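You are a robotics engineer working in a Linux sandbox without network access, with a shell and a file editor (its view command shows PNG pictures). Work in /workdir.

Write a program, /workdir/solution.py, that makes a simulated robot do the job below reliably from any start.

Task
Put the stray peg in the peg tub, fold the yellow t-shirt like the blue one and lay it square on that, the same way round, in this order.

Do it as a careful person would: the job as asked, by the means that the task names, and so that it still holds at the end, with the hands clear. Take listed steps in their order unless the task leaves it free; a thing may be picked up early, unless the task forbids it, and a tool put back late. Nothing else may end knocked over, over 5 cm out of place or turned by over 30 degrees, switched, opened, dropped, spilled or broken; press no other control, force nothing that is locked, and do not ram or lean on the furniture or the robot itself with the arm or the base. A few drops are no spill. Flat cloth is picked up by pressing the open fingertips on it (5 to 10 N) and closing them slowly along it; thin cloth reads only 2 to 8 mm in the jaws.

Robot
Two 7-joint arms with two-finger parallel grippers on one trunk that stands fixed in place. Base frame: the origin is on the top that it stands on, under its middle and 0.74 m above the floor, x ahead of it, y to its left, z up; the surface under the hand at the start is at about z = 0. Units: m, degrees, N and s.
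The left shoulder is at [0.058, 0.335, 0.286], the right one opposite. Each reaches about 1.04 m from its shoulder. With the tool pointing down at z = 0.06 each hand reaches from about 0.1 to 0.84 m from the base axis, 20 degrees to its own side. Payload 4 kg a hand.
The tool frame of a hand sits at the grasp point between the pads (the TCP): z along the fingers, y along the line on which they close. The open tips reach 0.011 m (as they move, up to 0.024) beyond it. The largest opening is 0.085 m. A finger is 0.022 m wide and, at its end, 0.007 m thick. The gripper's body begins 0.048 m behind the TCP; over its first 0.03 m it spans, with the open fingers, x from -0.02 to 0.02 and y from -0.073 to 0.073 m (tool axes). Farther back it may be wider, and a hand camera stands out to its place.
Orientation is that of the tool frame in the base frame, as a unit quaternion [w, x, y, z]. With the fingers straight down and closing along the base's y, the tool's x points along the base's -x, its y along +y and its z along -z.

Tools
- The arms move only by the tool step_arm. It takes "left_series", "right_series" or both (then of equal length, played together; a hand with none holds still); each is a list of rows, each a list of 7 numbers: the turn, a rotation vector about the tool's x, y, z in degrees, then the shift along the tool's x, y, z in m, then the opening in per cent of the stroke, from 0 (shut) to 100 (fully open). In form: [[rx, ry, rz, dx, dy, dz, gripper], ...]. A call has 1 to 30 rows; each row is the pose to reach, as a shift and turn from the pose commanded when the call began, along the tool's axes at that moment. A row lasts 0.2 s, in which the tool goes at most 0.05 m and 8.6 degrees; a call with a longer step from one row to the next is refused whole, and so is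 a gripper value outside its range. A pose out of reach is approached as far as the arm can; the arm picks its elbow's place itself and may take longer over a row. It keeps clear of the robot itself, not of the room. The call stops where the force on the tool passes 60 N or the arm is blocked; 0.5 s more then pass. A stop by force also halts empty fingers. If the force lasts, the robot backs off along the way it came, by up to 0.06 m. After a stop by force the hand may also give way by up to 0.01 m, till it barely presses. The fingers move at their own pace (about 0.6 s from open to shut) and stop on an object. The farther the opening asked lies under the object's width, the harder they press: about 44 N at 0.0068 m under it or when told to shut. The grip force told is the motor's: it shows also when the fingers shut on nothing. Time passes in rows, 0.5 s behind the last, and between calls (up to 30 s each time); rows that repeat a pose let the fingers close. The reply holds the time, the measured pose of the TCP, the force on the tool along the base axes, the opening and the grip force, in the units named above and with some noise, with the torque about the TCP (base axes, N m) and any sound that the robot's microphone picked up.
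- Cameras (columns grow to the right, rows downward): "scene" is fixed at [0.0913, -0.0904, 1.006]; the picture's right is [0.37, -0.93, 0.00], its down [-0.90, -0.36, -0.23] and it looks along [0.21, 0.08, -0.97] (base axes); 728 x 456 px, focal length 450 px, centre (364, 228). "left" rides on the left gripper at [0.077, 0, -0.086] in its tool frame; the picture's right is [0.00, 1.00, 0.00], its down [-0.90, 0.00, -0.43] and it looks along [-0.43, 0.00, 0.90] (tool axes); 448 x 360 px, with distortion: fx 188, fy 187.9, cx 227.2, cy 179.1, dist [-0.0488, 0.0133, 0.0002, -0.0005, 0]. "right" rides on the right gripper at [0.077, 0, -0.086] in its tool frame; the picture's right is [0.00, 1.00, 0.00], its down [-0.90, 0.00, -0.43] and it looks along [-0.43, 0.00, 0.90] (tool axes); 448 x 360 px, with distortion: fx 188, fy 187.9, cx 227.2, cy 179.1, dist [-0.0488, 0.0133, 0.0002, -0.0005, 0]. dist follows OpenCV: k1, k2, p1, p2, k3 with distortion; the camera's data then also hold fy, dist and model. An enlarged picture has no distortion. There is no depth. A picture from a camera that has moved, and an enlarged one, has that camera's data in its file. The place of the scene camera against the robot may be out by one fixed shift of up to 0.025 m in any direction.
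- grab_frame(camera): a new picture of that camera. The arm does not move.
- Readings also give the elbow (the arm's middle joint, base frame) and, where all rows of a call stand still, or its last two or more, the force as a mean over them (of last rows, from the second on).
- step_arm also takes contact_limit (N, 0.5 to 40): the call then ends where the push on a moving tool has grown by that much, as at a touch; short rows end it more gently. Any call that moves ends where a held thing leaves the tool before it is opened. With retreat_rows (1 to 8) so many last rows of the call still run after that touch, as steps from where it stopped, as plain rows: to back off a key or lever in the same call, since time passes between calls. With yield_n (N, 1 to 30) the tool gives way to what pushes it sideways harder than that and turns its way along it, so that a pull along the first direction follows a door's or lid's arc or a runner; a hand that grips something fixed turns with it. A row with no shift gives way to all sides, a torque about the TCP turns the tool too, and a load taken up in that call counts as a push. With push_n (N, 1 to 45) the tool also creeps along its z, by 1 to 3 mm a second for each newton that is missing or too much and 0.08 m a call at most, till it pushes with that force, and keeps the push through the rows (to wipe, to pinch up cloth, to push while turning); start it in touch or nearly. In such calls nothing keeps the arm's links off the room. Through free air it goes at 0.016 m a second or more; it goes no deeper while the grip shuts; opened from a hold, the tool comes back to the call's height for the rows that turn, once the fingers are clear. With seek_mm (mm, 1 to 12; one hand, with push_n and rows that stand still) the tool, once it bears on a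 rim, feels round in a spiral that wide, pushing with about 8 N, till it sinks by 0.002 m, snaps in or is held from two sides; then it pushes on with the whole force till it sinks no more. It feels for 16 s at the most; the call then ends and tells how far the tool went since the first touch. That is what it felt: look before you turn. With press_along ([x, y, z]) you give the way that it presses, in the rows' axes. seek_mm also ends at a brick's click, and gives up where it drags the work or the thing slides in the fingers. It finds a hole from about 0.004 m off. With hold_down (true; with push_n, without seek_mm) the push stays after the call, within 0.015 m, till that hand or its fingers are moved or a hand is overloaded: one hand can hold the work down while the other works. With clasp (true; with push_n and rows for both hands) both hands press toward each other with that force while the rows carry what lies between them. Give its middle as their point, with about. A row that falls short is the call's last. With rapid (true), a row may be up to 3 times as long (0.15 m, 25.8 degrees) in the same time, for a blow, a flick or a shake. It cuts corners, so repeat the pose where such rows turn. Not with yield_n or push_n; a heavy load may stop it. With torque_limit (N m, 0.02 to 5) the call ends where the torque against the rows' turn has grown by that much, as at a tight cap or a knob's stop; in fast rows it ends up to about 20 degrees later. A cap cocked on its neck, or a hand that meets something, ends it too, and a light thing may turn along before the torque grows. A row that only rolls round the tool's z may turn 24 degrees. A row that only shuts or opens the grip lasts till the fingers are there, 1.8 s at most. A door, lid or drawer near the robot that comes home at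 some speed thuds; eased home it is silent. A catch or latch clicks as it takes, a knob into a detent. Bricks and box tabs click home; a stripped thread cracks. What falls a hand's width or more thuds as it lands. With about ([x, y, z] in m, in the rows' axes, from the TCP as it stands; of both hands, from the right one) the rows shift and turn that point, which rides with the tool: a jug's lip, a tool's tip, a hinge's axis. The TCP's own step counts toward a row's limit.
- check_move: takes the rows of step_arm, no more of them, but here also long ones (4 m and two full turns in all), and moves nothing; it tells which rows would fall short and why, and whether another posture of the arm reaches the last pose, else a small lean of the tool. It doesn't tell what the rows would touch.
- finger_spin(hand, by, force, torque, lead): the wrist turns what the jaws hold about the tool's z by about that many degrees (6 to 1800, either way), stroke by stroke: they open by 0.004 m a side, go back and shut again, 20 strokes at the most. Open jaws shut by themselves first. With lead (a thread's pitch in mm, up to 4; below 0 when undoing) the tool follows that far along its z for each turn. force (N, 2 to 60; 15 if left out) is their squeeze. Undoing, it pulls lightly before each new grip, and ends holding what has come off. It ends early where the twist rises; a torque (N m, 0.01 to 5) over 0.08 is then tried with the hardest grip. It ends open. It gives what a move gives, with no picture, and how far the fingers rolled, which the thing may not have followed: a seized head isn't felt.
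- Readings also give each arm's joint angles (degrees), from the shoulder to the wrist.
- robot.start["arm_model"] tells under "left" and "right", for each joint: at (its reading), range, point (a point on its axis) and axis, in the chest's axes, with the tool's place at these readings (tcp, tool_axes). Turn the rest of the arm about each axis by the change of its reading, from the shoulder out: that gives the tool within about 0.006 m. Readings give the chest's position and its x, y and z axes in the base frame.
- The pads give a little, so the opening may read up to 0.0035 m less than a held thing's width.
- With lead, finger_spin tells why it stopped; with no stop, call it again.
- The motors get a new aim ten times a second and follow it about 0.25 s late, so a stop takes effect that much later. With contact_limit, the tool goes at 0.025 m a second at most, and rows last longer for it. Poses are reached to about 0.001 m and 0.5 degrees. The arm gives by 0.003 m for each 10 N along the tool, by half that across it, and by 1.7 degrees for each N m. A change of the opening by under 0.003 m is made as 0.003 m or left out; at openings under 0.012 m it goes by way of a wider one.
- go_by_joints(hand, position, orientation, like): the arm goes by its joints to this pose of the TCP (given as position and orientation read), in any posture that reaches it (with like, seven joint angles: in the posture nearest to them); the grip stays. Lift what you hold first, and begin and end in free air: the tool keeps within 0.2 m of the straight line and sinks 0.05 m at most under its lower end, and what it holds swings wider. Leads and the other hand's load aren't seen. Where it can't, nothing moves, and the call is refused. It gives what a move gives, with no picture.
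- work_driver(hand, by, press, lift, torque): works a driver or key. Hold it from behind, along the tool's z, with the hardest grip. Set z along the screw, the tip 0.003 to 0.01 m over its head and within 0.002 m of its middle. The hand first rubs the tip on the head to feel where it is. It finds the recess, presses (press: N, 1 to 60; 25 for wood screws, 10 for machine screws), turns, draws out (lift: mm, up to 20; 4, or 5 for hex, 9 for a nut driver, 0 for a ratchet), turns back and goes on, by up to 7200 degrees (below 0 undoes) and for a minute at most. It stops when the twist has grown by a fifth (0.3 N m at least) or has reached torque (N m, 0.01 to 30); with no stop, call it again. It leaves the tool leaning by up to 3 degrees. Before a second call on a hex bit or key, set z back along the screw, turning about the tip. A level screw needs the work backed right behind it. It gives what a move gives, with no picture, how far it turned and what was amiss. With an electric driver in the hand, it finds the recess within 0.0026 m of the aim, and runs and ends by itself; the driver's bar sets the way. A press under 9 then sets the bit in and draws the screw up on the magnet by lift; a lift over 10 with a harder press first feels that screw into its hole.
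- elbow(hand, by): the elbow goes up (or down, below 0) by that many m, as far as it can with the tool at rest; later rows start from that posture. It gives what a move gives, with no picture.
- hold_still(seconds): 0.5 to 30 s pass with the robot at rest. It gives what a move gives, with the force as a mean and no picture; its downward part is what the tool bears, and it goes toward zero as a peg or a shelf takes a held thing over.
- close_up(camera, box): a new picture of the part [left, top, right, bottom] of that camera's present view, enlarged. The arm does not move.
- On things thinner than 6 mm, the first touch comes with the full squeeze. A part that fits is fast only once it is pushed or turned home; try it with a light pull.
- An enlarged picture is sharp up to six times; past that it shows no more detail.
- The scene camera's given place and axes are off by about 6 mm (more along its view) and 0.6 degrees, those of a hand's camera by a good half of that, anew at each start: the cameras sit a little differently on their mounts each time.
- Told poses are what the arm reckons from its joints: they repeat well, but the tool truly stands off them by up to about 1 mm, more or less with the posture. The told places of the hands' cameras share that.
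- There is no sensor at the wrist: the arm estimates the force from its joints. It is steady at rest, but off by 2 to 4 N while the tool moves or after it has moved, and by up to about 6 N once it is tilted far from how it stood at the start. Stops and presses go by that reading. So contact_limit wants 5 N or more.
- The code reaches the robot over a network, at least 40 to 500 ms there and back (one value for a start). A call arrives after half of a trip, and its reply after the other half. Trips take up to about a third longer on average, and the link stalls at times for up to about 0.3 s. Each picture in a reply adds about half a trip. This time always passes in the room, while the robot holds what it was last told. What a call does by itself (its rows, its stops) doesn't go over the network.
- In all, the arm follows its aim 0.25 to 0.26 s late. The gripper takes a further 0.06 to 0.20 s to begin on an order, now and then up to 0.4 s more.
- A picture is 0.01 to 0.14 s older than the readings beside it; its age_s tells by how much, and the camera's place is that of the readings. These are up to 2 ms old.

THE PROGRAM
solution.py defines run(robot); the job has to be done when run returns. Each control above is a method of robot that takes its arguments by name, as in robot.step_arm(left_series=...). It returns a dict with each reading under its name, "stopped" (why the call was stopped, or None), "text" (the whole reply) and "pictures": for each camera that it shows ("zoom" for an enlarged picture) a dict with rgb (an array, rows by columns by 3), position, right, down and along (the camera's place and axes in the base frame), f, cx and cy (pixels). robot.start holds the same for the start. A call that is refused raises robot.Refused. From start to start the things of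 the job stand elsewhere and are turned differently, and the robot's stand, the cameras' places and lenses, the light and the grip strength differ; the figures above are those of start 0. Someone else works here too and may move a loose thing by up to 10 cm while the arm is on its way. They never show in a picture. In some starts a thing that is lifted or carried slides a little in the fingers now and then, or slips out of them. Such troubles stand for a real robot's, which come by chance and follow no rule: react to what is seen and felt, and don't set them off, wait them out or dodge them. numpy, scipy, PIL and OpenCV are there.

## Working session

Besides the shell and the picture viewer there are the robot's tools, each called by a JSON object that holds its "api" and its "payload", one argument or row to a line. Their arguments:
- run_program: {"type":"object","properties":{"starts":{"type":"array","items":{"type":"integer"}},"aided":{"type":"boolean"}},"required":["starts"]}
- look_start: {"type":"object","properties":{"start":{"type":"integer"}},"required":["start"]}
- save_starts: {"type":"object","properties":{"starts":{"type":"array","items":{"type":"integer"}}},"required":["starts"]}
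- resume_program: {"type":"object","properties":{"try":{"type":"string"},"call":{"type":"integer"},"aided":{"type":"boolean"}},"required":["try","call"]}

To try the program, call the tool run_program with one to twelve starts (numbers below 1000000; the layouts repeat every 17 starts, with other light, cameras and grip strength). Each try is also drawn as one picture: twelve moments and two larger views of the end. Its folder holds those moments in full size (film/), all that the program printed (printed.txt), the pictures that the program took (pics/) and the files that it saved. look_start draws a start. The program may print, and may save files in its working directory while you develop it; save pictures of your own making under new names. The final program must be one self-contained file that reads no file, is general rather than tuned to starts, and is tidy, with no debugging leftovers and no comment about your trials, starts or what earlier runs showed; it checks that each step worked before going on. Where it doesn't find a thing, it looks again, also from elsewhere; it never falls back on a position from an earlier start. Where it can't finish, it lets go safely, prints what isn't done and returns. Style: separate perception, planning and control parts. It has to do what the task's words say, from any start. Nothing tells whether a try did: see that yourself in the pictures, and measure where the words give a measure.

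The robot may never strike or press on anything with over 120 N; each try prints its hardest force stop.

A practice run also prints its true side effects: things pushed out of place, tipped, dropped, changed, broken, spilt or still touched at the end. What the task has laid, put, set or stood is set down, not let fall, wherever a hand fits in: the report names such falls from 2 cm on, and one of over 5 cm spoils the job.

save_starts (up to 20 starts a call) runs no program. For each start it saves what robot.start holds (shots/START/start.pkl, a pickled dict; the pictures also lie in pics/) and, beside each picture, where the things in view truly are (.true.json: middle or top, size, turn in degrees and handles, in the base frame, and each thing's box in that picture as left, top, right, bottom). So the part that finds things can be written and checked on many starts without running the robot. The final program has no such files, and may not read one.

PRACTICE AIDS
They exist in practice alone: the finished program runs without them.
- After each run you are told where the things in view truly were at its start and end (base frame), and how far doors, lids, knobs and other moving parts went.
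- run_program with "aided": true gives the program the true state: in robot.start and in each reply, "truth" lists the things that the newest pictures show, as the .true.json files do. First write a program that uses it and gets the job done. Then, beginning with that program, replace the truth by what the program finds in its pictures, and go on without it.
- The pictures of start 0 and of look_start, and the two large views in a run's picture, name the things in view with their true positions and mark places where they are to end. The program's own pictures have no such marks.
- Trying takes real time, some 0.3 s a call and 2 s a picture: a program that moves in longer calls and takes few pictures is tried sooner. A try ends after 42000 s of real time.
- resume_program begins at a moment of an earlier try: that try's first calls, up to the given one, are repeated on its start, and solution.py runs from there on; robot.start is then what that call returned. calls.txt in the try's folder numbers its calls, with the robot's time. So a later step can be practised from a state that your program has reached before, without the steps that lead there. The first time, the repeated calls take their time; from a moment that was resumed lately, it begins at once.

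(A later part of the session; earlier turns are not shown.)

```bash
cd /workdir; cat src/12_things.py src/13_shirt.py
```

```text
def colour_gains(plates):
    """Factors for red, green and blue that give the table its usual grey in a camera's pictures."""
    table = np.concatenate([p.rgb[largest(Colours(p.rgb).grey & p.seen)] for p in plates])
    return TABLE_GREY / np.median(table, 0) if len(table) > 1000 else np.ones(3)


def table_top(plates):
    """The part of the table that the plates show, as a box; its edges run along the base's axes."""
    grid = plates[0].grid
    top = largest(sum(morph(Colours(p.rgb).grey & p.seen, cv2.MORPH_OPEN, 0.012 / grid.cell) for p in plates) > 0)
    x, y = np.where(top, np.moveaxis(grid.cells, -1, 0), np.nan)
    columns, rows = top.any(0), top.any(1)
    low = vec(-0.1, np.median(np.nanmin(y[rows], 1)))
    high = vec(np.median(np.nanmax(x[:, columns], 0)), np.percentile(np.nanmax(y[rows], 1), 75))
    return Box((low + high) / 2, 0.0, high - low)


def find_box(plate, table, colour, top, sides):
    """The largest thing of a colour that shows whole and whose sides lie in the given range."""
    grid = plate.grid
    mask = plate.lifted(getattr(Colours(plate.rgb), colour), grid, top) > 0.5
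    seen = morph(plate.lifted(plate.seen, grid, top) > 0.5, cv2.MORPH_ERODE, 2)
    mask = morph(mask & (table.distance(grid.cells) < 0.02), cv2.MORPH_CLOSE, 0.004 / grid.cell)
    for part in blobs(morph(ndimage.binary_fill_holes(mask), cv2.MORPH_OPEN, 0.008 / grid.cell), 20):
        box = enclosing_box(grid, part, top)
        fills = part.sum() * grid.cell ** 2 > 0.72 * box.size.prod()
        if fills and seen[part].all() and sides[0] < box.size[1] and box.size[0] < sides[1]:
            return box
    return None


def find_tub(plate, table):
    return find_box(plate, table, "red", 0.04, (0.07, 0.2))


def find_tub_below(plate, known):
    """The tub seen from close above, where the fingers may hide a part of it, or None."""
    grid = plate.grid
    red = plate.lifted(Colours(plate.rgb).red & plate.seen, grid, known.top) > 0.5
    red = largest(morph(ndimage.binary_fill_holes(morph(red, cv2.MORPH_CLOSE, 8)), cv2.MORPH_OPEN, 6))
    if red.sum() * grid.cell ** 2 < 0.55 * known.size.prod():
        return None
    box = enclosing_box(grid, red, known.top)
    hidden = morph(plate.lifted(plate.seen, grid, known.top) < 0.5, cv2.MORPH_DILATE, 4) & red
    options = []
    for angle in (box.angle, box.angle + 90):
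        frame = Frame(box.origin, angle)
        extent = np.ptp(frame.local(grid.cells[red]), axis=0)
        toward = frame.local(grid.cells[hidden]).mean(0) if hidden.any() else np.zeros(2)
        missing = (known.size - extent) * (np.abs(toward) > 0.25 * extent)
        misfit = np.abs(known.size - extent - excess(missing)).max() + 0.1 * excess(missing).sum()
        options.append((misfit, angle, frame.world(np.sign(toward) * excess(missing) / 2)))
    misfit, angle, origin = min(options, key=lambda option: option[0])
    return Box(origin, angle, known.size, known.top) if misfit < 0.022 else None


def find_pile(plate, table):
    return find_box(plate, table, "blue", 0.04, (0.15, 0.32))


def slim_things(grid, mask, allowed):
    """The peg-shaped parts of a mask that lie wholly where they are allowed to, each with its box."""
    mask = morph(morph(mask, cv2.MORPH_CLOSE, 0.003 / grid.cell), cv2.MORPH_OPEN, 0.003 / grid.cell)
    for part in blobs(mask, 0.0005 / grid.cell ** 2):
        box = enclosing_box(grid, part, 0.01)
        fills = part.sum() * grid.cell ** 2 > 0.6 * box.size.prod()
        if fills and allowed[part].all() and 0.055 < box.size[0] < 0.1 and 0.008 < box.size[1] < 0.032:
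            yield part, replace(box, angle=bearing(np.linalg.eigh(np.cov(grid.cells[part].T))[1][:, 1]))


def find_peg(plate, table):
    """The wooden peg where it lies on the bare table, or None. Its tone sets it off, also in shade."""
    grid, colours = plate.grid, Colours(plate.lifted(plate.rgb, plate.grid, 0.007))
    tone = colours.warm - 0.2 * colours.deep
    bare = (colours.grey & plate.seen).astype("f4")
    tone = tone - blur(tone * bare, 0.025 / grid.cell) / (blur(bare, 0.025 / grid.cell) + 1e-4)
    allowed = morph(plate.seen, cv2.MORPH_ERODE, 0.008 / grid.cell) & (table.distance(grid.cells) < 0)
    allowed &= from_robot(grid.cells) > 0.005
    coloured = (colours.yellow & (colours.vivid > 2.2)) | colours.red | colours.blue
    coloured = morph(morph(coloured, cv2.MORPH_OPEN, 0.005 / grid.cell), cv2.MORPH_DILATE, 0.003 / grid.cell)
    plain = (colours.grey | (np.abs(tone) < 0.08)) & ~coloured
    best, peg = 0.1, None
    for least in (0.07, 0.1, 0.13):
        for part, box in slim_things(grid, (tone > least) & ~coloured, allowed):
            rim = np.abs(box.distance(grid.cells) - 0.009) < 0.003
            merit = (min(0.2, np.median(tone[part])) - 0.3 * (1 - plain[rim].mean()) - 0.05 * (1 - colours.grey[rim].mean())
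                     - 5 * excess(box.size[1] - 0.02) - 2 * abs(box.size[0] - 0.072))
            log('   cand', least, box.origin.round(3), box.size.round(3), np.median(tone[part]).round(2), plain[rim].mean().round(2), colours.grey[rim].mean().round(2), merit.round(2))  # DBG
            if merit > best:
                best, peg = merit, box
    return peg


def peg_in_tub(plate, tub):
    """Whether a peg-sized bar lies in the tub that is more yellow than the red floor on both its sides."""
    grid = plate.grid
    r, g, b = np.moveaxis(plate.rgb, -1, 0)
    hue = blur(plate.lifted((g - b) / np.maximum(r - b, 25) * plate.seen, grid, 0.012), 0.003 / grid.cell)
    middles = grid.cells[::2, ::2][tub.distance(grid.cells[::2, ::2]) < -0.008]
    pattern = np.array(list(itertools.product(np.linspace(-0.024, 0.024, 5), (0, -0.015, 0.015))))
    contrast = 0.0
    for angle in range(0, 180, 10):
        hues = grid.read(hue, middles[:, None] + Frame(vec(0, 0), angle).world(pattern)).reshape(-1, 5, 3)
        contrast = np.max(np.sort(hues[..., 0] - hues[..., 1:].max(-1))[:, 1], initial=contrast)
    log('  peg in tub %.2f' % contrast)  # DBG
    return contrast > 0.09


def measure_pile(plates, floor):
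    """The top shirt of the pile as a box directed from its collar to its fold, or None."""
    masks = [ndimage.binary_fill_holes(largest(morph(Colours(p.rgb).blue & p.seen, cv2.MORPH_CLOSE, 2)))
             for p in plates]
    if (masks[0] & masks[1]).sum() < 1000:
        return None
    relief = relief_of(plates, masks, -0.015, 0.09)
    top = float(np.median(relief.height[relief.mask]))
    grid = relief.grid
    face = largest(np.logical_and(*(p.lifted(m, grid, top - 0.004) > 0.5 for p, m in zip(plates, masks))))
    error = floor @ (0.35, 0.1, 1)
    grid = rescaled(grid, error, (plates[0].eye + plates[1].eye) / 2)
    box = enclosing_box(grid, face, top - error + 0.005)
    box.size += 0.009  # its rounded edges
    along, across = box.local(grid.cells[face]).T
    middle = np.abs(across) < 0.02
    if along[middle].max() < -along[middle].min():
        box = replace(box, angle=wrap(box.angle + 180))
    whole = all(morph(p.seen, cv2.MORPH_ERODE, 3)[m].all() for p, m in zip(plates, masks))
    return box if whole and 0.15 < box.size[1] and box.size[0] < 0.32 else None


# ======================================================================================
# Perception: how the shirt lies
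# ======================================================================================

SHIRT_LENGTH, HEM_WIDTH = 0.41, 0.305
# The left half of the flat shirt's outline: the origin is between the collar's tips, x points from the hem to there.
PATTERN = {"hem": [(-SHIRT_LENGTH, 0), (-SHIRT_LENGTH, HEM_WIDTH / 2)],
           "side": [(-SHIRT_LENGTH, HEM_WIDTH / 2), (-0.185, 0.156)],
           "sleeve": [(-0.172, 0.19), (-0.1, 0.228), (-0.04, 0.135)],
           "shoulder": [(-0.04, 0.135), (0, 0.052), (-0.008, 0)]}
LANDMARKS = {"hem": vec(-SHIRT_LENGTH, HEM_WIDTH / 2), "sleeve": vec(-0.1, 0.228)}


@dataclass
class Spot:
    """A place on the shirt's edge to pinch, with the direction from there into the cloth."""
    xy: np.ndarray
    inward: np.ndarray
    merit: float = 0.0
    index: int = 0
    sleeve: float = 0.0  # the chance that it is a sleeve's end
    base: float = 0.0  # the height of what it lies on


def edge_spots(relief):
    """Every point of the outline, with a merit that is high at thin, sharp corners."""
    grid, outline = relief.grid, relief.outline
    mask = relief.mask.astype("f4")
    reach = 0.016 / grid.cell
    cover = blur(mask, reach)
    thickness = grid.read(blur(np.clip(relief.height, 0, 0.05) * mask, reach), outline) / grid.read(cover, outline)
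    inward = unit(np.stack([-grid.read(g, outline) for g in np.gradient(cover)], -1))
    sharp = 0.5 - grid.read(cover, outline)
    exposed = 0.5 - grid.read(blur(mask, 2.5 * reach), outline)
    merit = 2 * sharp + 2 * exposed - excess(thickness - 0.006) / 0.03
    inset = np.clip(0.03 * sharp, 0.003, 0.01)[:, None]
    return [Spot(*values) for values in zip(outline + inset * inward, inward, merit, itertools.count())]


def surroundings(relief, places, reach):
    """For each place, the share of the table round it that the cloth covers, and its mean height there."""
    weights = np.exp(-cdist(places, relief.points[::7], "sqeuclidean") / (2 * reach ** 2))
    heights = np.clip(relief.height[relief.mask][::7], 0, 0.05)
    return weights.sum(1) * 7 * relief.grid.cell ** 2 / (2 * np.pi * reach ** 2), weights @ heights / weights.sum(1)


def corner_shapes(relief, corners):
    """What tells a sleeve's end from other corners: it is blunt but stands out far, has a notch and
    no long straight edge beside it, and is thicker than what lies round it."""
    outline, index = relief.outline, np.array([spot.index for spot in corners])
    close, near, wide = (surroundings(relief, outline[index], reach) for reach in (0.01, 0.03, 0.064))
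    notch = ndimage.maximum_filter1d(surroundings(relief, outline, 0.014)[0], 101, mode="wrap")[index]
    sides = outline[(index[:, None, None] + np.outer((1, -1), np.arange(3, 65))) % len(outline)]
    sides = sides - sides[:, :, :1]
    chords = unit(sides[:, :, -1:])
    bows = np.abs(sides[..., 0] * chords[..., 1] - sides[..., 1] * chords[..., 0]).max(-1)
    return np.c_[close[0], wide[0], notch, 30 * np.minimum(bows, 0.04).sum(1), 30 * (close[1] - near[1])]


def along_polyline(points, step):
    points = np.asarray(points, float)
    run = np.r_[0, np.cumsum(length(np.diff(points, axis=0)))]
    return np.stack([np.interp(np.arange(step / 2, run[-1], step), run, e) for e in points.T], -1)


def edge_distance(relief):
    """The distance from the outline for each cell, below zero on the cloth."""
    inside, outside = (ndimage.distance_transform_edt(m) for m in (relief.mask, ~relief.mask))
    return blur(outside - inside, 1) * relief.grid.cell


@dataclass
class Fit(Frame):
    """The pattern laid over the shirt; matches tells what share of each of its parts lies on the outline."""
    matches: dict
    misfit: float


def fit_pattern(relief, edge):
    """Lay the pattern over the shirt, which may hang over the table's edge and may be drawn out at its hem."""
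    parts = [(name, point * (1, side)) for name, line in PATTERN.items()
             for point in along_polyline(line, 0.012) for side in (1, -1)]
    names, points = (np.array(column) for column in zip(*parts))
    weights, slack = np.where(names == "sleeve", 0.5, 1.0), np.where(names == "hem", 0.022, 0.0)
    farthest = np.where(points[:, 0] > -0.08, max(edge, relief.points[:, 0].max() - 0.006), np.inf)
    distance = edge_distance(relief)

    def gaps(x):
        places = Frame(x[:2], 200 * x[2]).world(points + (0.19, 0))
        gap = relief.grid.read(distance, np.c_[np.minimum(places[:, 0], farthest), places[:, 1]])
        return gap - 0.8 * np.clip(gap, -slack, 0)

    def refined(x, scale):
        return least_squares(lambda y: weights * gaps(y), x, loss="cauchy", f_scale=scale, max_nfev=12)

    middle = relief.points.mean(0)
    rough = sorted((refined(np.r_[middle, angle / 200], 0.02) for angle in range(0, 360, 20)), key=lambda r: r.cost)
    x = min((refined(r.x, 0.005) for r in rough[:4]), key=lambda r: r.cost).x
    matches = {name: float((np.abs(gaps(x)[names == name]) < 0.014).mean()) for name in PATTERN}
    misfit = float(np.average(np.minimum(np.abs(gaps(x)), 0.03), weights=weights))
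    return Fit(Frame(x[:2], 200 * x[2]).world((0.19, 0)), float(wrap(200 * x[2])), matches, misfit)


def print_place(relief):
    """Where the print on the shirt's front shows, or None."""
    red = morph(Colours(relief.rgb).red & relief.mask, cv2.MORPH_OPEN, 2)
    return relief.grid.cells[red].mean(0) if red.sum() * relief.grid.cell ** 2 > 0.0002 else None


def spot_near(spots, place, reach):
    """The best spot within reach of a place, or None."""
    return max((s for s in spots if length(s.xy - place) < reach), key=lambda s: s.merit, default=None)


def hem_likeness(relief, a, b):
    """Above zero if the outline from corner a to corner b is straight, thin, as long as the hem
    and square at both ends."""
    outline = np.roll(relief.outline, -a.index, 0)
    last = (b.index - a.index) % len(outline)
    chord = outline[last] - outline[0]
    if not (0.235 < length(chord) < 0.33 and last * STEP < 1.25 * length(chord)):
        return -1.0
    inward = left_of(unit(chord))
    bow = (outline[:last] - outline[0]) @ inward
    sides = outline[-36] - outline[0], outline[(last + 36) % len(outline)] - outline[last]
    skew = max(abs(wrap(bearing(side) - bearing(inward))) for side in sides)
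    thickness = np.median(relief.grid.read(relief.height, outline[:last] + 0.015 * inward))
    return min(1 + bow.min() / 0.03, 1 - bow.max() / 0.017, 1 - skew / 26, 1 - thickness / 0.014,
               3 * (min(a.merit, b.merit) - 0.3))


@dataclass
class Sighting:
    """What is made out of the shirt at one look; edge is how far ahead the table ends."""
    relief: Relief
    edge: float

    @cached_property
    def spots(self):
        return edge_spots(self.relief)

    @cached_property
    def corners(self):
        """The best corners of the outline, best first."""
        found = []
        for spot in sorted(self.spots, key=lambda s: -s.merit):
            if len(found) < 9 and all(length(spot.xy - other.xy) > 0.055 for other in found):
                found.append(spot)
        return found

    @cached_property
    def fit(self):
        return fit_pattern(self.relief, self.edge)

    @cached_property
    def face_up(self):
        return print_place(self.relief) is not None

    def landmarks(self, name, reach):
        """The hem's corners or the sleeves' ends by the pattern, left one first; None unless both show."""
        pair = [spot_near(self.spots, self.fit.world(LANDMARKS[name] * (1, OUTWARD[h])), reach) for h in HANDS]
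        return pair if all(pair) else None

    def farthest(self, direction):
        return max(self.spots, key=lambda spot: spot.xy @ direction)

    def far_hem(self, place):
        """The hem's corners if it lies across the far end of a shirt that was laid from a place, else None."""
        ends = [self.farthest(heading(place.angle - 35 * OUTWARD[h])) for h in HANDS]
        ahead, across = place.local([spot.xy for spot in ends]).T
        square = ahead.mean() > 0.22 and np.ptp(ahead) < 0.07 and abs(across.mean()) < 0.07
        return ends if square and abs(np.ptp(across) - HEM_WIDTH + 0.01) < 0.04 else None

    def likely_hem(self):
        """The corners between which the outline is most like the hem, or None."""
        likeness, pair = max(((hem_likeness(self.relief, *pair), pair) for pair in itertools.permutations(self.corners, 2)),
                             key=lambda option: option[0])
        return pair if likeness > 0 else None

    def lies_flat(self):
        """Whether the body lies spread and smooth; a sleeve may be turned in."""
        relief, fit = self.relief, self.fit
        along, across = fit.local(relief.points).T
        heights = relief.height[relief.mask][(np.abs(across) < 0.085) & (along < -0.04) & (along > -0.33)]
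        least = {"hem": 0.6, "side": 0.88, "shoulder": 0.45}
        log('  flat? mis %.1f ang %.0f' % (fit.misfit * 1000, fit.angle), np.round(list(fit.matches.values()), 1), 'up' if self.face_up else 'down', len(heights) and np.percentile(heights, [50, 90, 98]).round(4))  # DBG
        return (fit.misfit < 0.009 and all(fit.matches[name] >= share for name, share in least.items())
                and (np.percentile(heights, (90, 98)) < (0.0095, 0.014)).all())


@dataclass
class Strip(Frame):
    """A shirt whose sides are turned in, measured in the frame in which it lay flat."""
    points: np.ndarray

    @classmethod
    def of(cls, relief, frame):
        return cls(frame.origin, frame.angle, frame.local(relief.points))

    def edges(self, start, end):
        """How far it reaches to the left and to the right between two places along it."""
        across = self.points[(self.points[:, 0] > start) & (self.points[:, 0] < end), 1]
        return vec(across.max(), across.min()) if len(across) else np.zeros(2)

    def sides(self, start, end):
        """Its left and its right edge at each centimetre between two places along it."""
        return np.array([self.edges(x, x + 0.01) for x in np.arange(start, end - 0.005, 0.01)]).reshape(-1, 2)

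    def ends(self, across, width=0.02):
        """Where it begins and ends along a line."""
        along = self.points[np.abs(self.points[:, 1] - across) < width / 2, 0]
        return vec(along.min(), along.max()) if len(along) else np.zeros(2)

    @property
    def extent(self):
        """Where it begins and ends as a whole."""
        return vec(self.points[:, 0].min(), self.points[:, 0].max())

    def along(self, start, end, middles):
        """The same, measured in a frame that runs along a middle line given between two places."""
        slope, offset = np.polyfit(np.linspace(start - end, end - start, len(middles)) / 2, middles, 1)
        frame = Frame(self.world(((start + end) / 2, offset)), self.angle + np.degrees(0.8 * slope))
        frame.origin = frame.world((-(start + end) / 2, 0))
        return Strip(frame.origin, frame.angle, frame.local(self.world(self.points)))

    def squared(self, start, end):
        """The same, measured along its own middle line between two places."""
        return self.along(start, end, self.sides(start, end).mean(1))

    def by_open_side(self, sign):
        """The same, measured along the shirt's middle line as the side that is not yet turned in shows it."""
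        return self.along(-0.37, -0.21, self.sides(-0.37, -0.21)[:, int(sign > 0)] + sign * HEM_WIDTH / 2)


def strip_faults(strip, pile):
    """How far a strip is from making a neat packet; each measure is 1 at the limit."""
    upper, lower = strip.sides(-0.23, -0.05), strip.sides(-0.38, -0.23)
    left, right = np.median(upper, 0)
    both = np.vstack([upper, lower])
    return {"width": abs(left - right - pile.size[1]) / 0.025,
            "sides": max(both[:, 0].max() - left, right - both[:, 1].min()) / 0.015,
            "hem": (left - right - np.ptp(lower, axis=1).min()) / 0.09}


def packet_faults(packet, pile):
    """How far a folded shirt is from being as large as the pile, with straight sides; 1 is the limit."""
    start, end = packet.extent
    sides = packet.sides(start + 0.035, end - 0.035)
    if len(sides) < 8:
        return {"length": np.inf}
    left, right = np.median(sides, 0)
    return {"length": abs(end - start - pile.size[0] - 0.004) / 0.025, "width": abs(left - right - pile.size[1]) / 0.025,
            "sides": max(packet.points[:, 1].max() - left, right - packet.points[:, 1].min()) / 0.015,
            "square": max(left - sides[:, 0].min(), sides[:, 1].max() - right) / 0.03}


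def stack_faults(relief, pile):
    """How far the shirt is from lying neatly on the pile, front up and collar toward the blue one's; 1 is the limit."""
    packet, mark = Strip.of(relief, pile), print_place(relief)
    start, end = packet.extent
    if mark is None or pile.local(mark)[0] < 0 or end - start < 0.16:
        return {"way round": np.inf}
    sides, own = packet.sides(start + 0.035, end - 0.035), packet.squared(start + 0.035, end - 0.035)
    edges = np.r_[start, end, np.percentile(sides, (10, 90), axis=0).ravel()]
    wanted = np.r_[vec(-0.5, 0.5) * pile.size[0], vec(0.5, -0.5, 0.5, -0.5) * pile.size[1]]
    return {**packet_faults(own, pile), "edges": np.abs(edges - wanted).max() / 0.025,
            "turn": abs(own.angle - pile.angle) / 8, "collar": abs(own.local(mark)[1]) / 0.025,
            "smooth": (np.percentile(relief.height[relief.mask], 98) - pile.top) / 0.065}
```

```bash
cd /workdir; cat src/20_reach.py src/21_spread.py src/22_fold.py
```

```text
# ======================================================================================
# Planning: where the hands fit
# ======================================================================================

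HAND_BALLS = np.array([[0, 0.02, -0.015, 0.02], [0, -0.02, -0.015, 0.02], [0, 0.036, -0.06, 0.028],
                       [0, -0.036, -0.06, 0.028], [0.078, 0, -0.092, 0.028], [0, 0, -0.12, 0.043],
                       [0, 0, -0.18, 0.046], [0, 0, -0.24, 0.048], [0, 0, -0.3, 0.052]])  # tool frame
RADII = np.r_[HAND_BALLS[:, 3], np.full(5, 0.055), np.full(5, 0.062)]
ROLL_RANGE = 158
LOOK_SPACING = 0.15
COARSE_LEANS = LEANS[(LEANS % 6 == 0).all(1) & (length(LEANS) <= 60)]


@dataclass
class Layout:
    """What stands on the table and has to be kept clear of."""
    table: Box
    tub: Box
    pile: Box

    @property
    def edge(self):
        return self.table.origin[0] + self.table.size[0] / 2

    def from_things(self, points):
        return np.minimum(self.tub.distance(points), self.pile.distance(points))


def balls(hand, pose):
    """Centres of balls that cover a hand, its forearm and its upper arm; the pose may hold many leans."""
    elbow, wrist = arm_points(hand, pose.p, pose.lean)
    held = pose.p + HAND_BALLS[:, :3] @ np.swapaxes(pose.rotation.as_matrix(), -1, -2)
    links = [np.linspace(a, b, 6, axis=-2)[..., 1:, :] for a, b in ((wrist, elbow), (elbow, SHOULDER[hand]))]
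    return np.concatenate([held, *links], -2)


def room_between(poses):
    """The distance between the two arms at these poses; with many leans, for each pair of them."""
    a, b = (balls(h, poses[h]) for h in HANDS)
    gaps = cdist(a.reshape(-1, 3), b.reshape(-1, 3)).reshape(-1, len(RADII), *b.shape[:-1])
    return np.squeeze((np.moveaxis(gaps, 1, -2) - RADII[:, None] - RADII).min((-2, -1)))


def awkwardness(hand, pose):
    """Zero for a pose that suits the arm and is clear of the stands and the table; about 1 where it fails."""
    centres = balls(hand, pose)[..., :-5, :]
    room = from_robot(centres[..., :2]) - RADII[:-5] + excess(centres[..., 2] - 0.36)
    room = np.minimum(room.min(-1) - 0.013, (centres[..., 2:, 2] - RADII[2:-5]).min(-1) - 0.015)
    roll = np.abs(pose.side - neutral_side(hand, pose.p, pose.lean))
    return (arm_strain(hand, pose.p, pose.lean) / 4 + excess(0.008 - room) / 0.008
            + excess(roll - ROLL_RANGE + 12) / 12)


def crowding(poses):
    """Zero where the arms are well clear of each other; about 1 where they would meet."""
    return excess(0.027 - room_between(poses)) / 0.02


def paired(poses, pinching=False):
    """Both hands' poses with leans near their own, at which both arms are at ease and clear of each
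    other; and what that costs. While pinching, a lean along the closing line costs more."""
    options, costs = {}, {}
    for hand, q in poses.items():
        leans = np.vstack([q.lean, COARSE_LEANS])
        away = length(leans - q.lean)
        cost = away / 150 + (away / 45) ** 2 + 3 * awkwardness(hand, replace(q, lean=leans))
        cost += pinching * np.abs(leans @ heading(q.side + 90)) / 20
        best = np.argsort(cost)[:90]
        options[hand], costs[hand] = replace(q, lean=leans[best]), cost[best]
    total = costs["left"][:, None] + costs["right"] + 3 * crowding(options)
    chosen = np.unravel_index(total.argmin(), total.shape)
    return {h: replace(poses[h], lean=options[h].lean[k]) for h, k in zip(HANDS, chosen)}, float(total.min())


def grasp_poses(hand, p, closing, gap):
    """Both ways to stand at p with the fingers closing along a bearing, as upright as there is room
    for; each with a cost. A lean along the closing line lifts one fingertip, so it costs more."""
    leans = LEANS[length(LEANS) <= 50]
    neutral = neutral_side(hand, p, vec(0, 0))
    ways = []
    for side in neutral + wrap(closing + vec(90, -90) - neutral):
        cost = (length(leans) / 150 + (length(leans) / 45) ** 2 + np.abs(leans @ heading(closing)) / 20
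                + 3 * awkwardness(hand, Pose(p, side, leans, gap)))
        ways.append((cost.min(), Pose(p, side, leans[np.argmin(cost)], gap)))
    return ways


def around(spot, reach):
    """The low and the high corner of a square zone of the table."""
    return np.asarray(spot, float) + vec([-reach], [reach])


def viewpoints(zone):
    """Poses of both hands, side by side, from which their cameras show a zone with most to spare."""
    x, z, pitch, roll = (g.ravel() for g in np.meshgrid(np.arange(0.28, 0.53, 0.02), np.arange(0.42, 0.57, 0.02),
                                                        np.arange(-20.0, 13, 2), (0.0, 6, 12)))
    sine, cosine = np.sin(np.radians(pitch)), np.cos(np.radians(pitch))
    eye_x, eye_z = x + 0.077 * cosine - 0.086 * sine, z + 0.077 * sine + 0.086 * cosine
    near, far = (eye_x + eye_z * np.tan(np.radians(pitch + limit)) for limit in (-32.5, 18))
    spare = np.minimum(np.minimum(zone[0, 0] - near, far - zone[1, 0]), 0.06)
    cost = -10 * spare + np.abs(z - 0.48) + np.abs(pitch) / 100 + np.abs(x - 0.38) / 4 + roll / 60
    poses = {}
    for hand in HANDS:
        y = np.clip(zone[:, 1].mean(), 0.06, 0.3) + OUTWARD[hand] * LOOK_SPACING
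        p, lean = np.stack([x, np.full_like(x, y), z], -1), np.stack([pitch, -OUTWARD[hand] * roll], -1)
        best = np.argmin(cost + arm_strain(hand, p, lean))
        poses[hand] = Pose(p[best], 0.0, lean[best], STROKE)
    return poses


# ======================================================================================
# Planning: spreading the shirt
# ======================================================================================

PINCH_GAP, TIP_ON_TABLE = 0.045, 0.0235
HANG_HEIGHT = 0.46
SLEEVE_ODDS, SHAPE_WEIGHTS, PLACE_WEIGHTS = -1.9, vec(3.4, -19, 6.5, 1.2, 2.2), vec(1.6, -4.1, 6.8, 2.1, 2)


def hanging_length(span):
    """About how far the shirt hangs down from hands that hold it stretched this far apart."""
    return float(np.clip(0.57 - 0.53 * span, 0.3, 0.5))


def footprint(span, sideways):
    """Points that cover the shirt once it is laid, from the hands on."""
    by_hem = abs(span - HEM_WIDTH) < 0.025 and not sideways
    ahead = np.linspace(0, 1, 9)[:, None]
    widths = (span / 2, max(0.15, 0.4 * span), 0.23 if by_hem else 0.16, 0.13)
    across = np.interp(ahead, (0, 0.5, 0.75, 1), widths) * np.linspace(-1, 1, 7)
    long = min(hanging_length(span), 0.27 if sideways else 0.4 if span > 0.27 else 0.33)
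    return np.stack(np.broadcast_arrays(ahead * long, across), -1).reshape(-1, 2)


def laying_place(layout, span, hands, sideways):
    """Where the hands end a lay: the frame's direction points from them along the shirt."""
    angles = (-90, 90) if sideways else np.arange(-35, 36, 5)
    x, y, angle = (g.reshape(-1, 1) for g in np.meshgrid(np.arange(0.11, 0.42, 0.01), np.arange(-0.2, 0.3, 0.01),
                                                          np.radians(angles)))

    def placed(points):
        return np.stack([x + points[:, 0] * np.cos(angle) - points[:, 1] * np.sin(angle),
                         y + points[:, 0] * np.sin(angle) + points[:, 1] * np.cos(angle)], -1)

    cloth, tips = placed(footprint(span, sideways)), placed(np.array([(0, OUTWARD[h] * span / 2) for h in hands]))
    from_shoulders = np.minimum(*(length(tips - SHOULDER[h][:2]) for h in HANDS))
    cost = ((excess(0.05 - layout.from_things(cloth)) ** 2).sum(1) * 900
            + (excess(0.02 - from_robot(cloth)) ** 2).sum(1) * 2000
            + (excess(cloth[..., 0] - layout.edge + 0.03) ** 2).sum(1) * 50
            + excess(0.05 - layout.from_things(tips)).sum(1) * 150
            + excess(0.085 - from_robot(tips)).sum(1) * 150
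            + (excess(0.12 - tips[..., 0]) + excess(tips[..., 0] - layout.edge + 0.03)).sum(1) * 60
            + (excess(0.25 - from_shoulders) ** 2).sum(1) * 40
            + 2.5 * angle[:, 0] ** 2 + 2 * np.abs(y[:, 0] - 0.06) - 2 * x[:, 0])
    best = np.argmin(cost)
    return Frame(vec(x[best, 0], y[best, 0]), float(np.degrees(angle[best, 0])))


def laying_path(layout, place, span, sideways):
    """How far ahead of their end place, and how high, the hands go in a lay. What finds no room is
    let down in a heap: at the free end in a sideways lay, else at the held end."""
    long = hanging_length(span)
    top = min(HANG_HEIGHT + 0.02, long + 0.07)
    if sideways:
        return [(0.2, top), (0.21, 0.36), (0.17, 0.19), (0.05, 0.06), (0, 0.031)]
    start = long + 0.055 if span > 0.27 else np.clip(layout.edge + 0.02 - place.origin[0], 0.38, long + 0.055)
    rest = max(0.0, long + 0.04 - start)
    return [(start, top), (start, long + 0.03), (0.55 * start, 0.6 * long + rest / 2), (0.05, 0.06 + rest), (0, 0.031)]


def can_pinch(layout, spot):
    """Whether the open fingers fit there, clear of other things unless they are above them."""
    fingers = spot.xy + np.outer((-1, 0, 1), spot.inward) * (PINCH_GAP / 2 + 0.018)
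    return (spot.base > 0 or layout.from_things(fingers).min() > 0.014) and from_robot(fingers).min() > 0.014


def turned(spot, angle, deeper=0.0):
    """The spot with the fingers closing along another line, and moved into the cloth."""
    return replace(spot, xy=spot.xy + deeper * spot.inward, inward=heading(bearing(spot.inward) + angle))


def pinchable(layout, seen, spots, reach=0.045):
    """For each spot, the nearest pinch on the outline for which there is room; None if one has none."""
    found = []
    for spot in spots:
        if layout.pile.distance(spot.xy) < 0.015 and seen.relief.grid.read(seen.relief.height, spot.xy[None]) > 0.02:
            found.append(replace(turned(spot, 0, 0.008), base=layout.pile.top + 0.005))
            continue
        options = [(length(s.xy - spot.xy) + deeper + abs(angle) / 6000, s, angle, deeper)
                   for s in [spot] + seen.spots[::2] if length(s.xy - spot.xy) < reach
                   for angle, deeper in ((0, 0), (0, 0.008), (45, 0.004), (-45, 0.004), (80, 0.01), (-80, 0.01))]
        options = (turned(*option[1:]) for option in sorted(options, key=lambda option: option[0]))
        found.append(next((s for s in options if can_pinch(layout, s)), None))
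    return found if all(found) else None


@dataclass
class Pinch(Pose):
    """The pose of a pinch, and the direction from it into the cloth."""
    inward: np.ndarray


def pinch_poses(hand, spot, gap=PINCH_GAP):
    ways = grasp_poses(hand, at(spot.xy, TIP_ON_TABLE + spot.base), bearing(spot.inward), gap)
    return [(cost, Pinch(q.p, q.side, q.lean, q.gap, spot.inward)) for cost, q in ways]


@dataclass
class Hold:
    """Poses in which both hands pinch, how far the line between them then has to turn, each hand's
    chance to have a sleeve, and, if that is known, whether the shirt will be laid face up."""
    pinches: dict
    turn: float
    cost: float
    sleeves: dict
    kind: str = "corners"
    face_up: bool = None


@dataclass
class Laid:
    """How the shirt was last laid down: where, from what kind of hold, how often so in a row, with the
    hands how far apart, and what was known of that hold."""
    place: Frame = None
    kind: str = None
    times: int = 0
    span: float = 0.0
    sleeves: dict = None
    face_up: bool = None


def corner_places(seen, laid):
    """What the last lay tells about each corner. Of a shirt that hung from a sleeve and the hem, the
    other sleeve lies farthest, and toward the hand that had the hem."""
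    if laid.place is None or laid.kind == "turn":
        return np.zeros((len(seen.corners), 5))
    places = laid.place.local([spot.xy for spot in seen.corners])
    far = laid.place.local(seen.farthest(heading(laid.place.angle)).xy)
    by_hand = {h: np.exp(-(length(places - (0, OUTWARD[h] * laid.span / 2)) / 0.07) ** 2) for h in laid.sleeves}
    held, wide = sum(by_hand.values()), laid.span > 0.4
    return np.c_[np.exp(-(length(places - far) / 0.07) ** 2) * (laid.span > 0.33), held,
                 sum(by_hand[h] * chance for h, chance in laid.sleeves.items()),
                 wide * held * np.sign(places[:, 1]) * np.clip(-far[1] / 0.08, -1, 1), wide * held * (far[0] - 0.25) * 10]


def rated_corners(seen, laid):
    """The corners, each with its chance to be a sleeve's end."""
    odds = SLEEVE_ODDS + corner_shapes(seen.relief, seen.corners) @ SHAPE_WEIGHTS + corner_places(seen, laid) @ PLACE_WEIGHTS
    return [replace(spot, sleeve=chance) for spot, chance in zip(seen.corners, 1 / (1 + np.exp(-odds)))]


def plan_hold(left, right):
    """How the hands pinch their spots so that they can then be lifted side by side."""
    turn = wrap(90 - bearing(left.xy - right.xy))
    span = length(left.xy - right.xy)
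    holds = []
    for pair in itertools.product(pinch_poses("left", left), pinch_poses("right", right)):
        poses = {h: way[1] for h, way in zip(HANDS, pair)}
        hung = {h: Pose(vec(0.4, 0.08 + OUTWARD[h] * span / 2, 0.2), q.side + turn, vec(0, 0), 0) for h, q in poses.items()}
        cost = (sum(way[0] for way in pair) + 5 * (crowding(poses) + crowding(hung)) + (turn / 105) ** 4
                + sum(excess(abs(q.side + 20 * OUTWARD[h]) - 120) / 60 for h, q in hung.items()))
        holds.append(Hold(poses, turn, float(cost), {"left": left.sleeve, "right": right.sleeve}))
    return min(holds, key=lambda hold: hold.cost)


def easier_hold(a, b):
    return min(plan_hold(a, b), plan_hold(b, a), key=lambda hold: hold.cost)


def hem_holds(hem, face_up):
    """The hold at the hem after which the shirt lies face down; else one to turn it half way there."""
    if face_up is None:
        return [replace(easier_hold(*hem), kind="hem")]
    left, right = hem[::-1] if face_up else hem
    return [replace(plan_hold(left, right), kind="hem"), replace(plan_hold(right, left), kind="turn")]


def sleeve_holds(sleeves, face_up):
    """Holds at the sleeves; first the one after which the shirt lies ready for a hold at the hem."""
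    left, right = (replace(spot, sleeve=0.8) for spot in (sleeves[::-1] if face_up else sleeves))
    return [replace(plan_hold(left, right), kind="sleeves", face_up=True),
            replace(plan_hold(right, left), kind="sleeves", face_up=False)]


def corner_holds(spots, laid):
    """Holds at pairs of corners, those most likely to be both sleeves first. The ends just let go of
    are not both taken again, and after every third hold in vain neither is."""
    def merit(a, b):
        again = sum(laid.place.local([a.xy, b.xy])[:, 0] < 0.06) if laid.place else 0
        return (np.log((a.sleeve + 0.003) * (b.sleeve + 0.003)) - 30 * excess(0.26 - length(a.xy - b.xy))
                - 4 * (again == 2) - 4 * again * (laid.kind == "corners" and laid.times % 4 == 0))

    pairs = sorted(itertools.combinations(spots, 2), key=lambda pair: -merit(*pair))[:8]
    holds = [(easier_hold(*pair), merit(*pair)) for pair in pairs]
    return [hold for hold, _ in sorted(holds, key=lambda option: 0.15 * option[0].cost ** 2 - option[1])]


def hem_to_hold(seen, laid):
    """The hem's corners if they are known well enough, first the left one as seen from the hem toward
    the collar; and whether the shirt lies face up, if that is known."""
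    misfit = seen.fit.misfit
    if laid.kind == "turn":
        ends = [spot_near(seen.spots, laid.place.world((0, OUTWARD[h] * HEM_WIDTH / 2)), 0.05) for h in HANDS]
        return ends if all(ends) else seen.likely_hem(), True
    if laid.span > 0.4 and seen.far_hem(laid.place):
        return seen.far_hem(laid.place), seen.face_up or laid.face_up
    tries = 2 if misfit < 0.0085 else 1
    if misfit > 0.0125 or seen.relief.area < 0.112 or (laid.kind == "hem" and laid.times >= tries):
        return None, None
    return seen.landmarks("hem", 0.045) if misfit < 0.011 else seen.likely_hem(), seen.face_up


def spreading_holds(layout, seen, laid):
    """The holds worth trying, best first. A hold at the hem leaves the shirt flat; one at the sleeves
    squares its front with its back and bares the hem; any other opens it up."""
    hem, face_up = hem_to_hold(seen, laid)
    hem = hem and pinchable(layout, seen, hem)
    if hem:
        yield from (hold for hold in hem_holds(hem, face_up) if hold.cost < 4)
    sleeves = seen.fit.misfit < 0.0125 and seen.relief.area > 0.112 and seen.landmarks("sleeve", 0.08)
    sleeves = sleeves and pinchable(layout, seen, sleeves)
    if sleeves:
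        yield from (hold for hold in sleeve_holds(sleeves, seen.face_up) if hold.cost < 4)
    corners = [replace(found[0], sleeve=spot.sleeve) for spot in rated_corners(seen, laid)
               for found in [pinchable(layout, seen, [spot], 0.025)] if found]
    yield from corner_holds(corners, laid)


# ======================================================================================
# Planning: folding and stacking
# ======================================================================================

ASIDE = {"left": Pose(vec(0.42, 0.5, 0.42), 0.0, vec(0, 0), STROKE),
         "right": Pose(vec(0.5, -0.22, 0.38), 0.0, vec(0, 0), STROKE)}


@dataclass
class Move:
    """Pinches, the poses through which each hand then goes, and the way it strokes on letting go."""
    pinches: dict
    path: list
    sweep: np.ndarray
    cost: float


def arch(start, end, rise, last):
    """Points of a low arch from a pinch on the table to the height last."""
    t = np.linspace(0.2, 1, 5)[:, None]
    ahead = (t + (1 - np.cos(np.pi * t)) / 2) / 2
    return np.c_[start + (end - start) * ahead, TIP_ON_TABLE + (last - TIP_ON_TABLE) * t + rise * np.sin(np.pi * t)]


def two_handed(layout, spots, turns, route, sweep):
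    """Moves in which both hands pinch their spots, closing along lines turned by one of the turns, and
    then follow a route. That gives for each waypoint their places, their turn, and the lean they prefer."""
    ways = {h: sorted(((cost + abs(angle) / 100, q) for angle in turns if can_pinch(layout, turned(spot, angle))
                       for cost, q in pinch_poses(h, turned(spot, angle))), key=lambda way: way[0])[:4]
            for h, spot in spots.items()}
    moves = []
    for pair in itertools.product(*(ways[h] for h in HANDS)):
        pinches = {h: q for h, (_, q) in zip(HANDS, pair)}
        planned = [paired({h: Pose(places[h], q.side + turn, lean, 0) for h, q in pinches.items()})
                   for places, turn, lean in route]
        for hand, q in pinches.items():
            needed = np.mean([poses[hand].lean @ heading(poses[hand].side) for poses, _ in planned[len(route) // 2:]])
            pinches[hand] = replace(q, lean=np.clip(0.7 * needed, -28, 28) * heading(q.side))
        pinches, cost = paired(pinches, pinching=True)
        cost += max(c for _, c in planned) + np.mean([c for _, c in planned]) + sum(way[0] for way in pair) / 2
        moves.append(Move(pinches, [poses for poses, _ in planned], sweep, cost))
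    return moves


def easiest(moves):
    return sorted((move for move in moves if move.cost < 9), key=lambda move: move.cost)


def side_folds(layout, seen, frame, sign, half):
    """Moves that take one side (sign 1 for the left) by its sleeve and its hem and lay it on the back.
    The fold is to lie half from the middle at the chest, and a little nearer at the hem; the hands
    stop short by what the pinches gather."""
    inward = -sign * frame.axes[1]
    sleeve = max((s for s in seen.spots if s.xy[0] < layout.edge - 0.02),
                 key=lambda s: sign * frame.local(s.xy)[1] - 0.5 * abs(frame.local(s.xy)[0] + 0.09))
    hem = seen.farthest(heading(frame.angle + 130 * sign))
    spots = pinchable(layout, seen, [turned(s, 0, 0.004) for s in (sleeve, hem)], 0.07)
    if spots is None:
        return []
    outs = [sign * frame.local(s.xy)[1] - half - more for s, more in zip(spots, (0.022, 0.012))]
    arches = [arch(s.xy, s.xy + 2 * out * inward, 0.6 * out, 0.033 + 0.1 * out) for s, out in zip(spots, outs)]
    moves = []
    for hands in itertools.permutations(HANDS):
        route = [(dict(zip(hands, places)), 0, vec(0, 0)) for places in zip(*arches)]
        moves += two_handed(layout, dict(zip(hands, spots)), (0, -40, 40, -75, 75), route, 0.012 * inward)
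    return easiest(moves)


def cross_folds(layout, strip, long):
    """Moves that bring the strip's hem up its back, so that it ends as long as asked."""
    hem = np.median([strip.ends(across)[0] for across in (-0.05, 0, 0.05)])
    collar = strip.extent[1]
    if strip.world(strip.points)[:, 0].max() > layout.edge - 0.01:
        collar = max(collar, hem + SHIRT_LENGTH + 0.005)
    fold = collar - long - 0.026
    edges, middle = strip.edges(hem + 0.01, hem + 0.05), strip.edges(-0.2, -0.04).mean()
    spots, arches = {}, {}
    for hand, edge in zip(HANDS, edges):
        across = edge - 0.018 * OUTWARD[hand]
        along = strip.ends(across)[0] + 0.011
        spots[hand] = Spot(strip.world((along, across)), heading(strip.angle - 15 * OUTWARD[hand]))
        arches[hand] = arch(spots[hand].xy, strip.world((2 * fold - along, across + middle - edges.mean())), 0.135, 0.055)
    route = [({h: arches[h][k] for h in HANDS}, 0, vec(0, 0)) for k in range(5)]
    return easiest(two_handed(layout, spots, (0, -35, 35, -70, 70), route, 0.01 * strip.axes[0]))


def carries(layout, packet, pile):
    """Moves that lift the folded shirt by its fold and lay it, turned face up, on the pile."""
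    fold, collar = packet.extent
    long = collar - fold
    across = dict(zip(HANDS, packet.edges(fold, fold + 0.04) + (-0.015, 0.015)))
    pinched = max(packet.ends(v)[0] for v in across.values()) + 0.012
    spots = {h: Spot(packet.world((pinched, v)), packet.axes[0]) for h, v in across.items()}
    hanging = pile.top + long + 0.04
    end = long / 2 - (pinched - fold)

    def waypoint(frame, along, z, lean):
        places = {h: at(frame.world((along, v)), z) for h, v in across.items()}
        return places, wrap(frame.angle - packet.angle), -lean * frame.axes[0]

    best = []
    for start in -long / 2 + vec(-0.008, 0.004, 0.016):
        between = Frame((packet.world((pinched + 0.1, 0)) + pile.world((start + 0.08, 0))) / 2,
                        packet.angle + wrap(pile.angle - packet.angle) / 2)
        route = [waypoint(packet, pinched + 0.03, 0.12, 0), waypoint(packet, pinched + 0.12, long + 0.03, 0),
                 waypoint(packet, pinched + 0.11, hanging, 5), waypoint(between, 0, hanging, 15)]
        route += [waypoint(pile, along, z, 22) for along, z in (
            (start, hanging), (start, hanging - 0.025), (start + 0.4 * long, hanging - 0.025 - 0.4 * long),
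            (end - 0.03, pile.top + 0.055), (end, pile.top + 0.033))]
        best = easiest(two_handed(layout, spots, (0,), route, 0.012 * pile.axes[0]))
        if best and best[0].cost < 5:
            break
    return best
```

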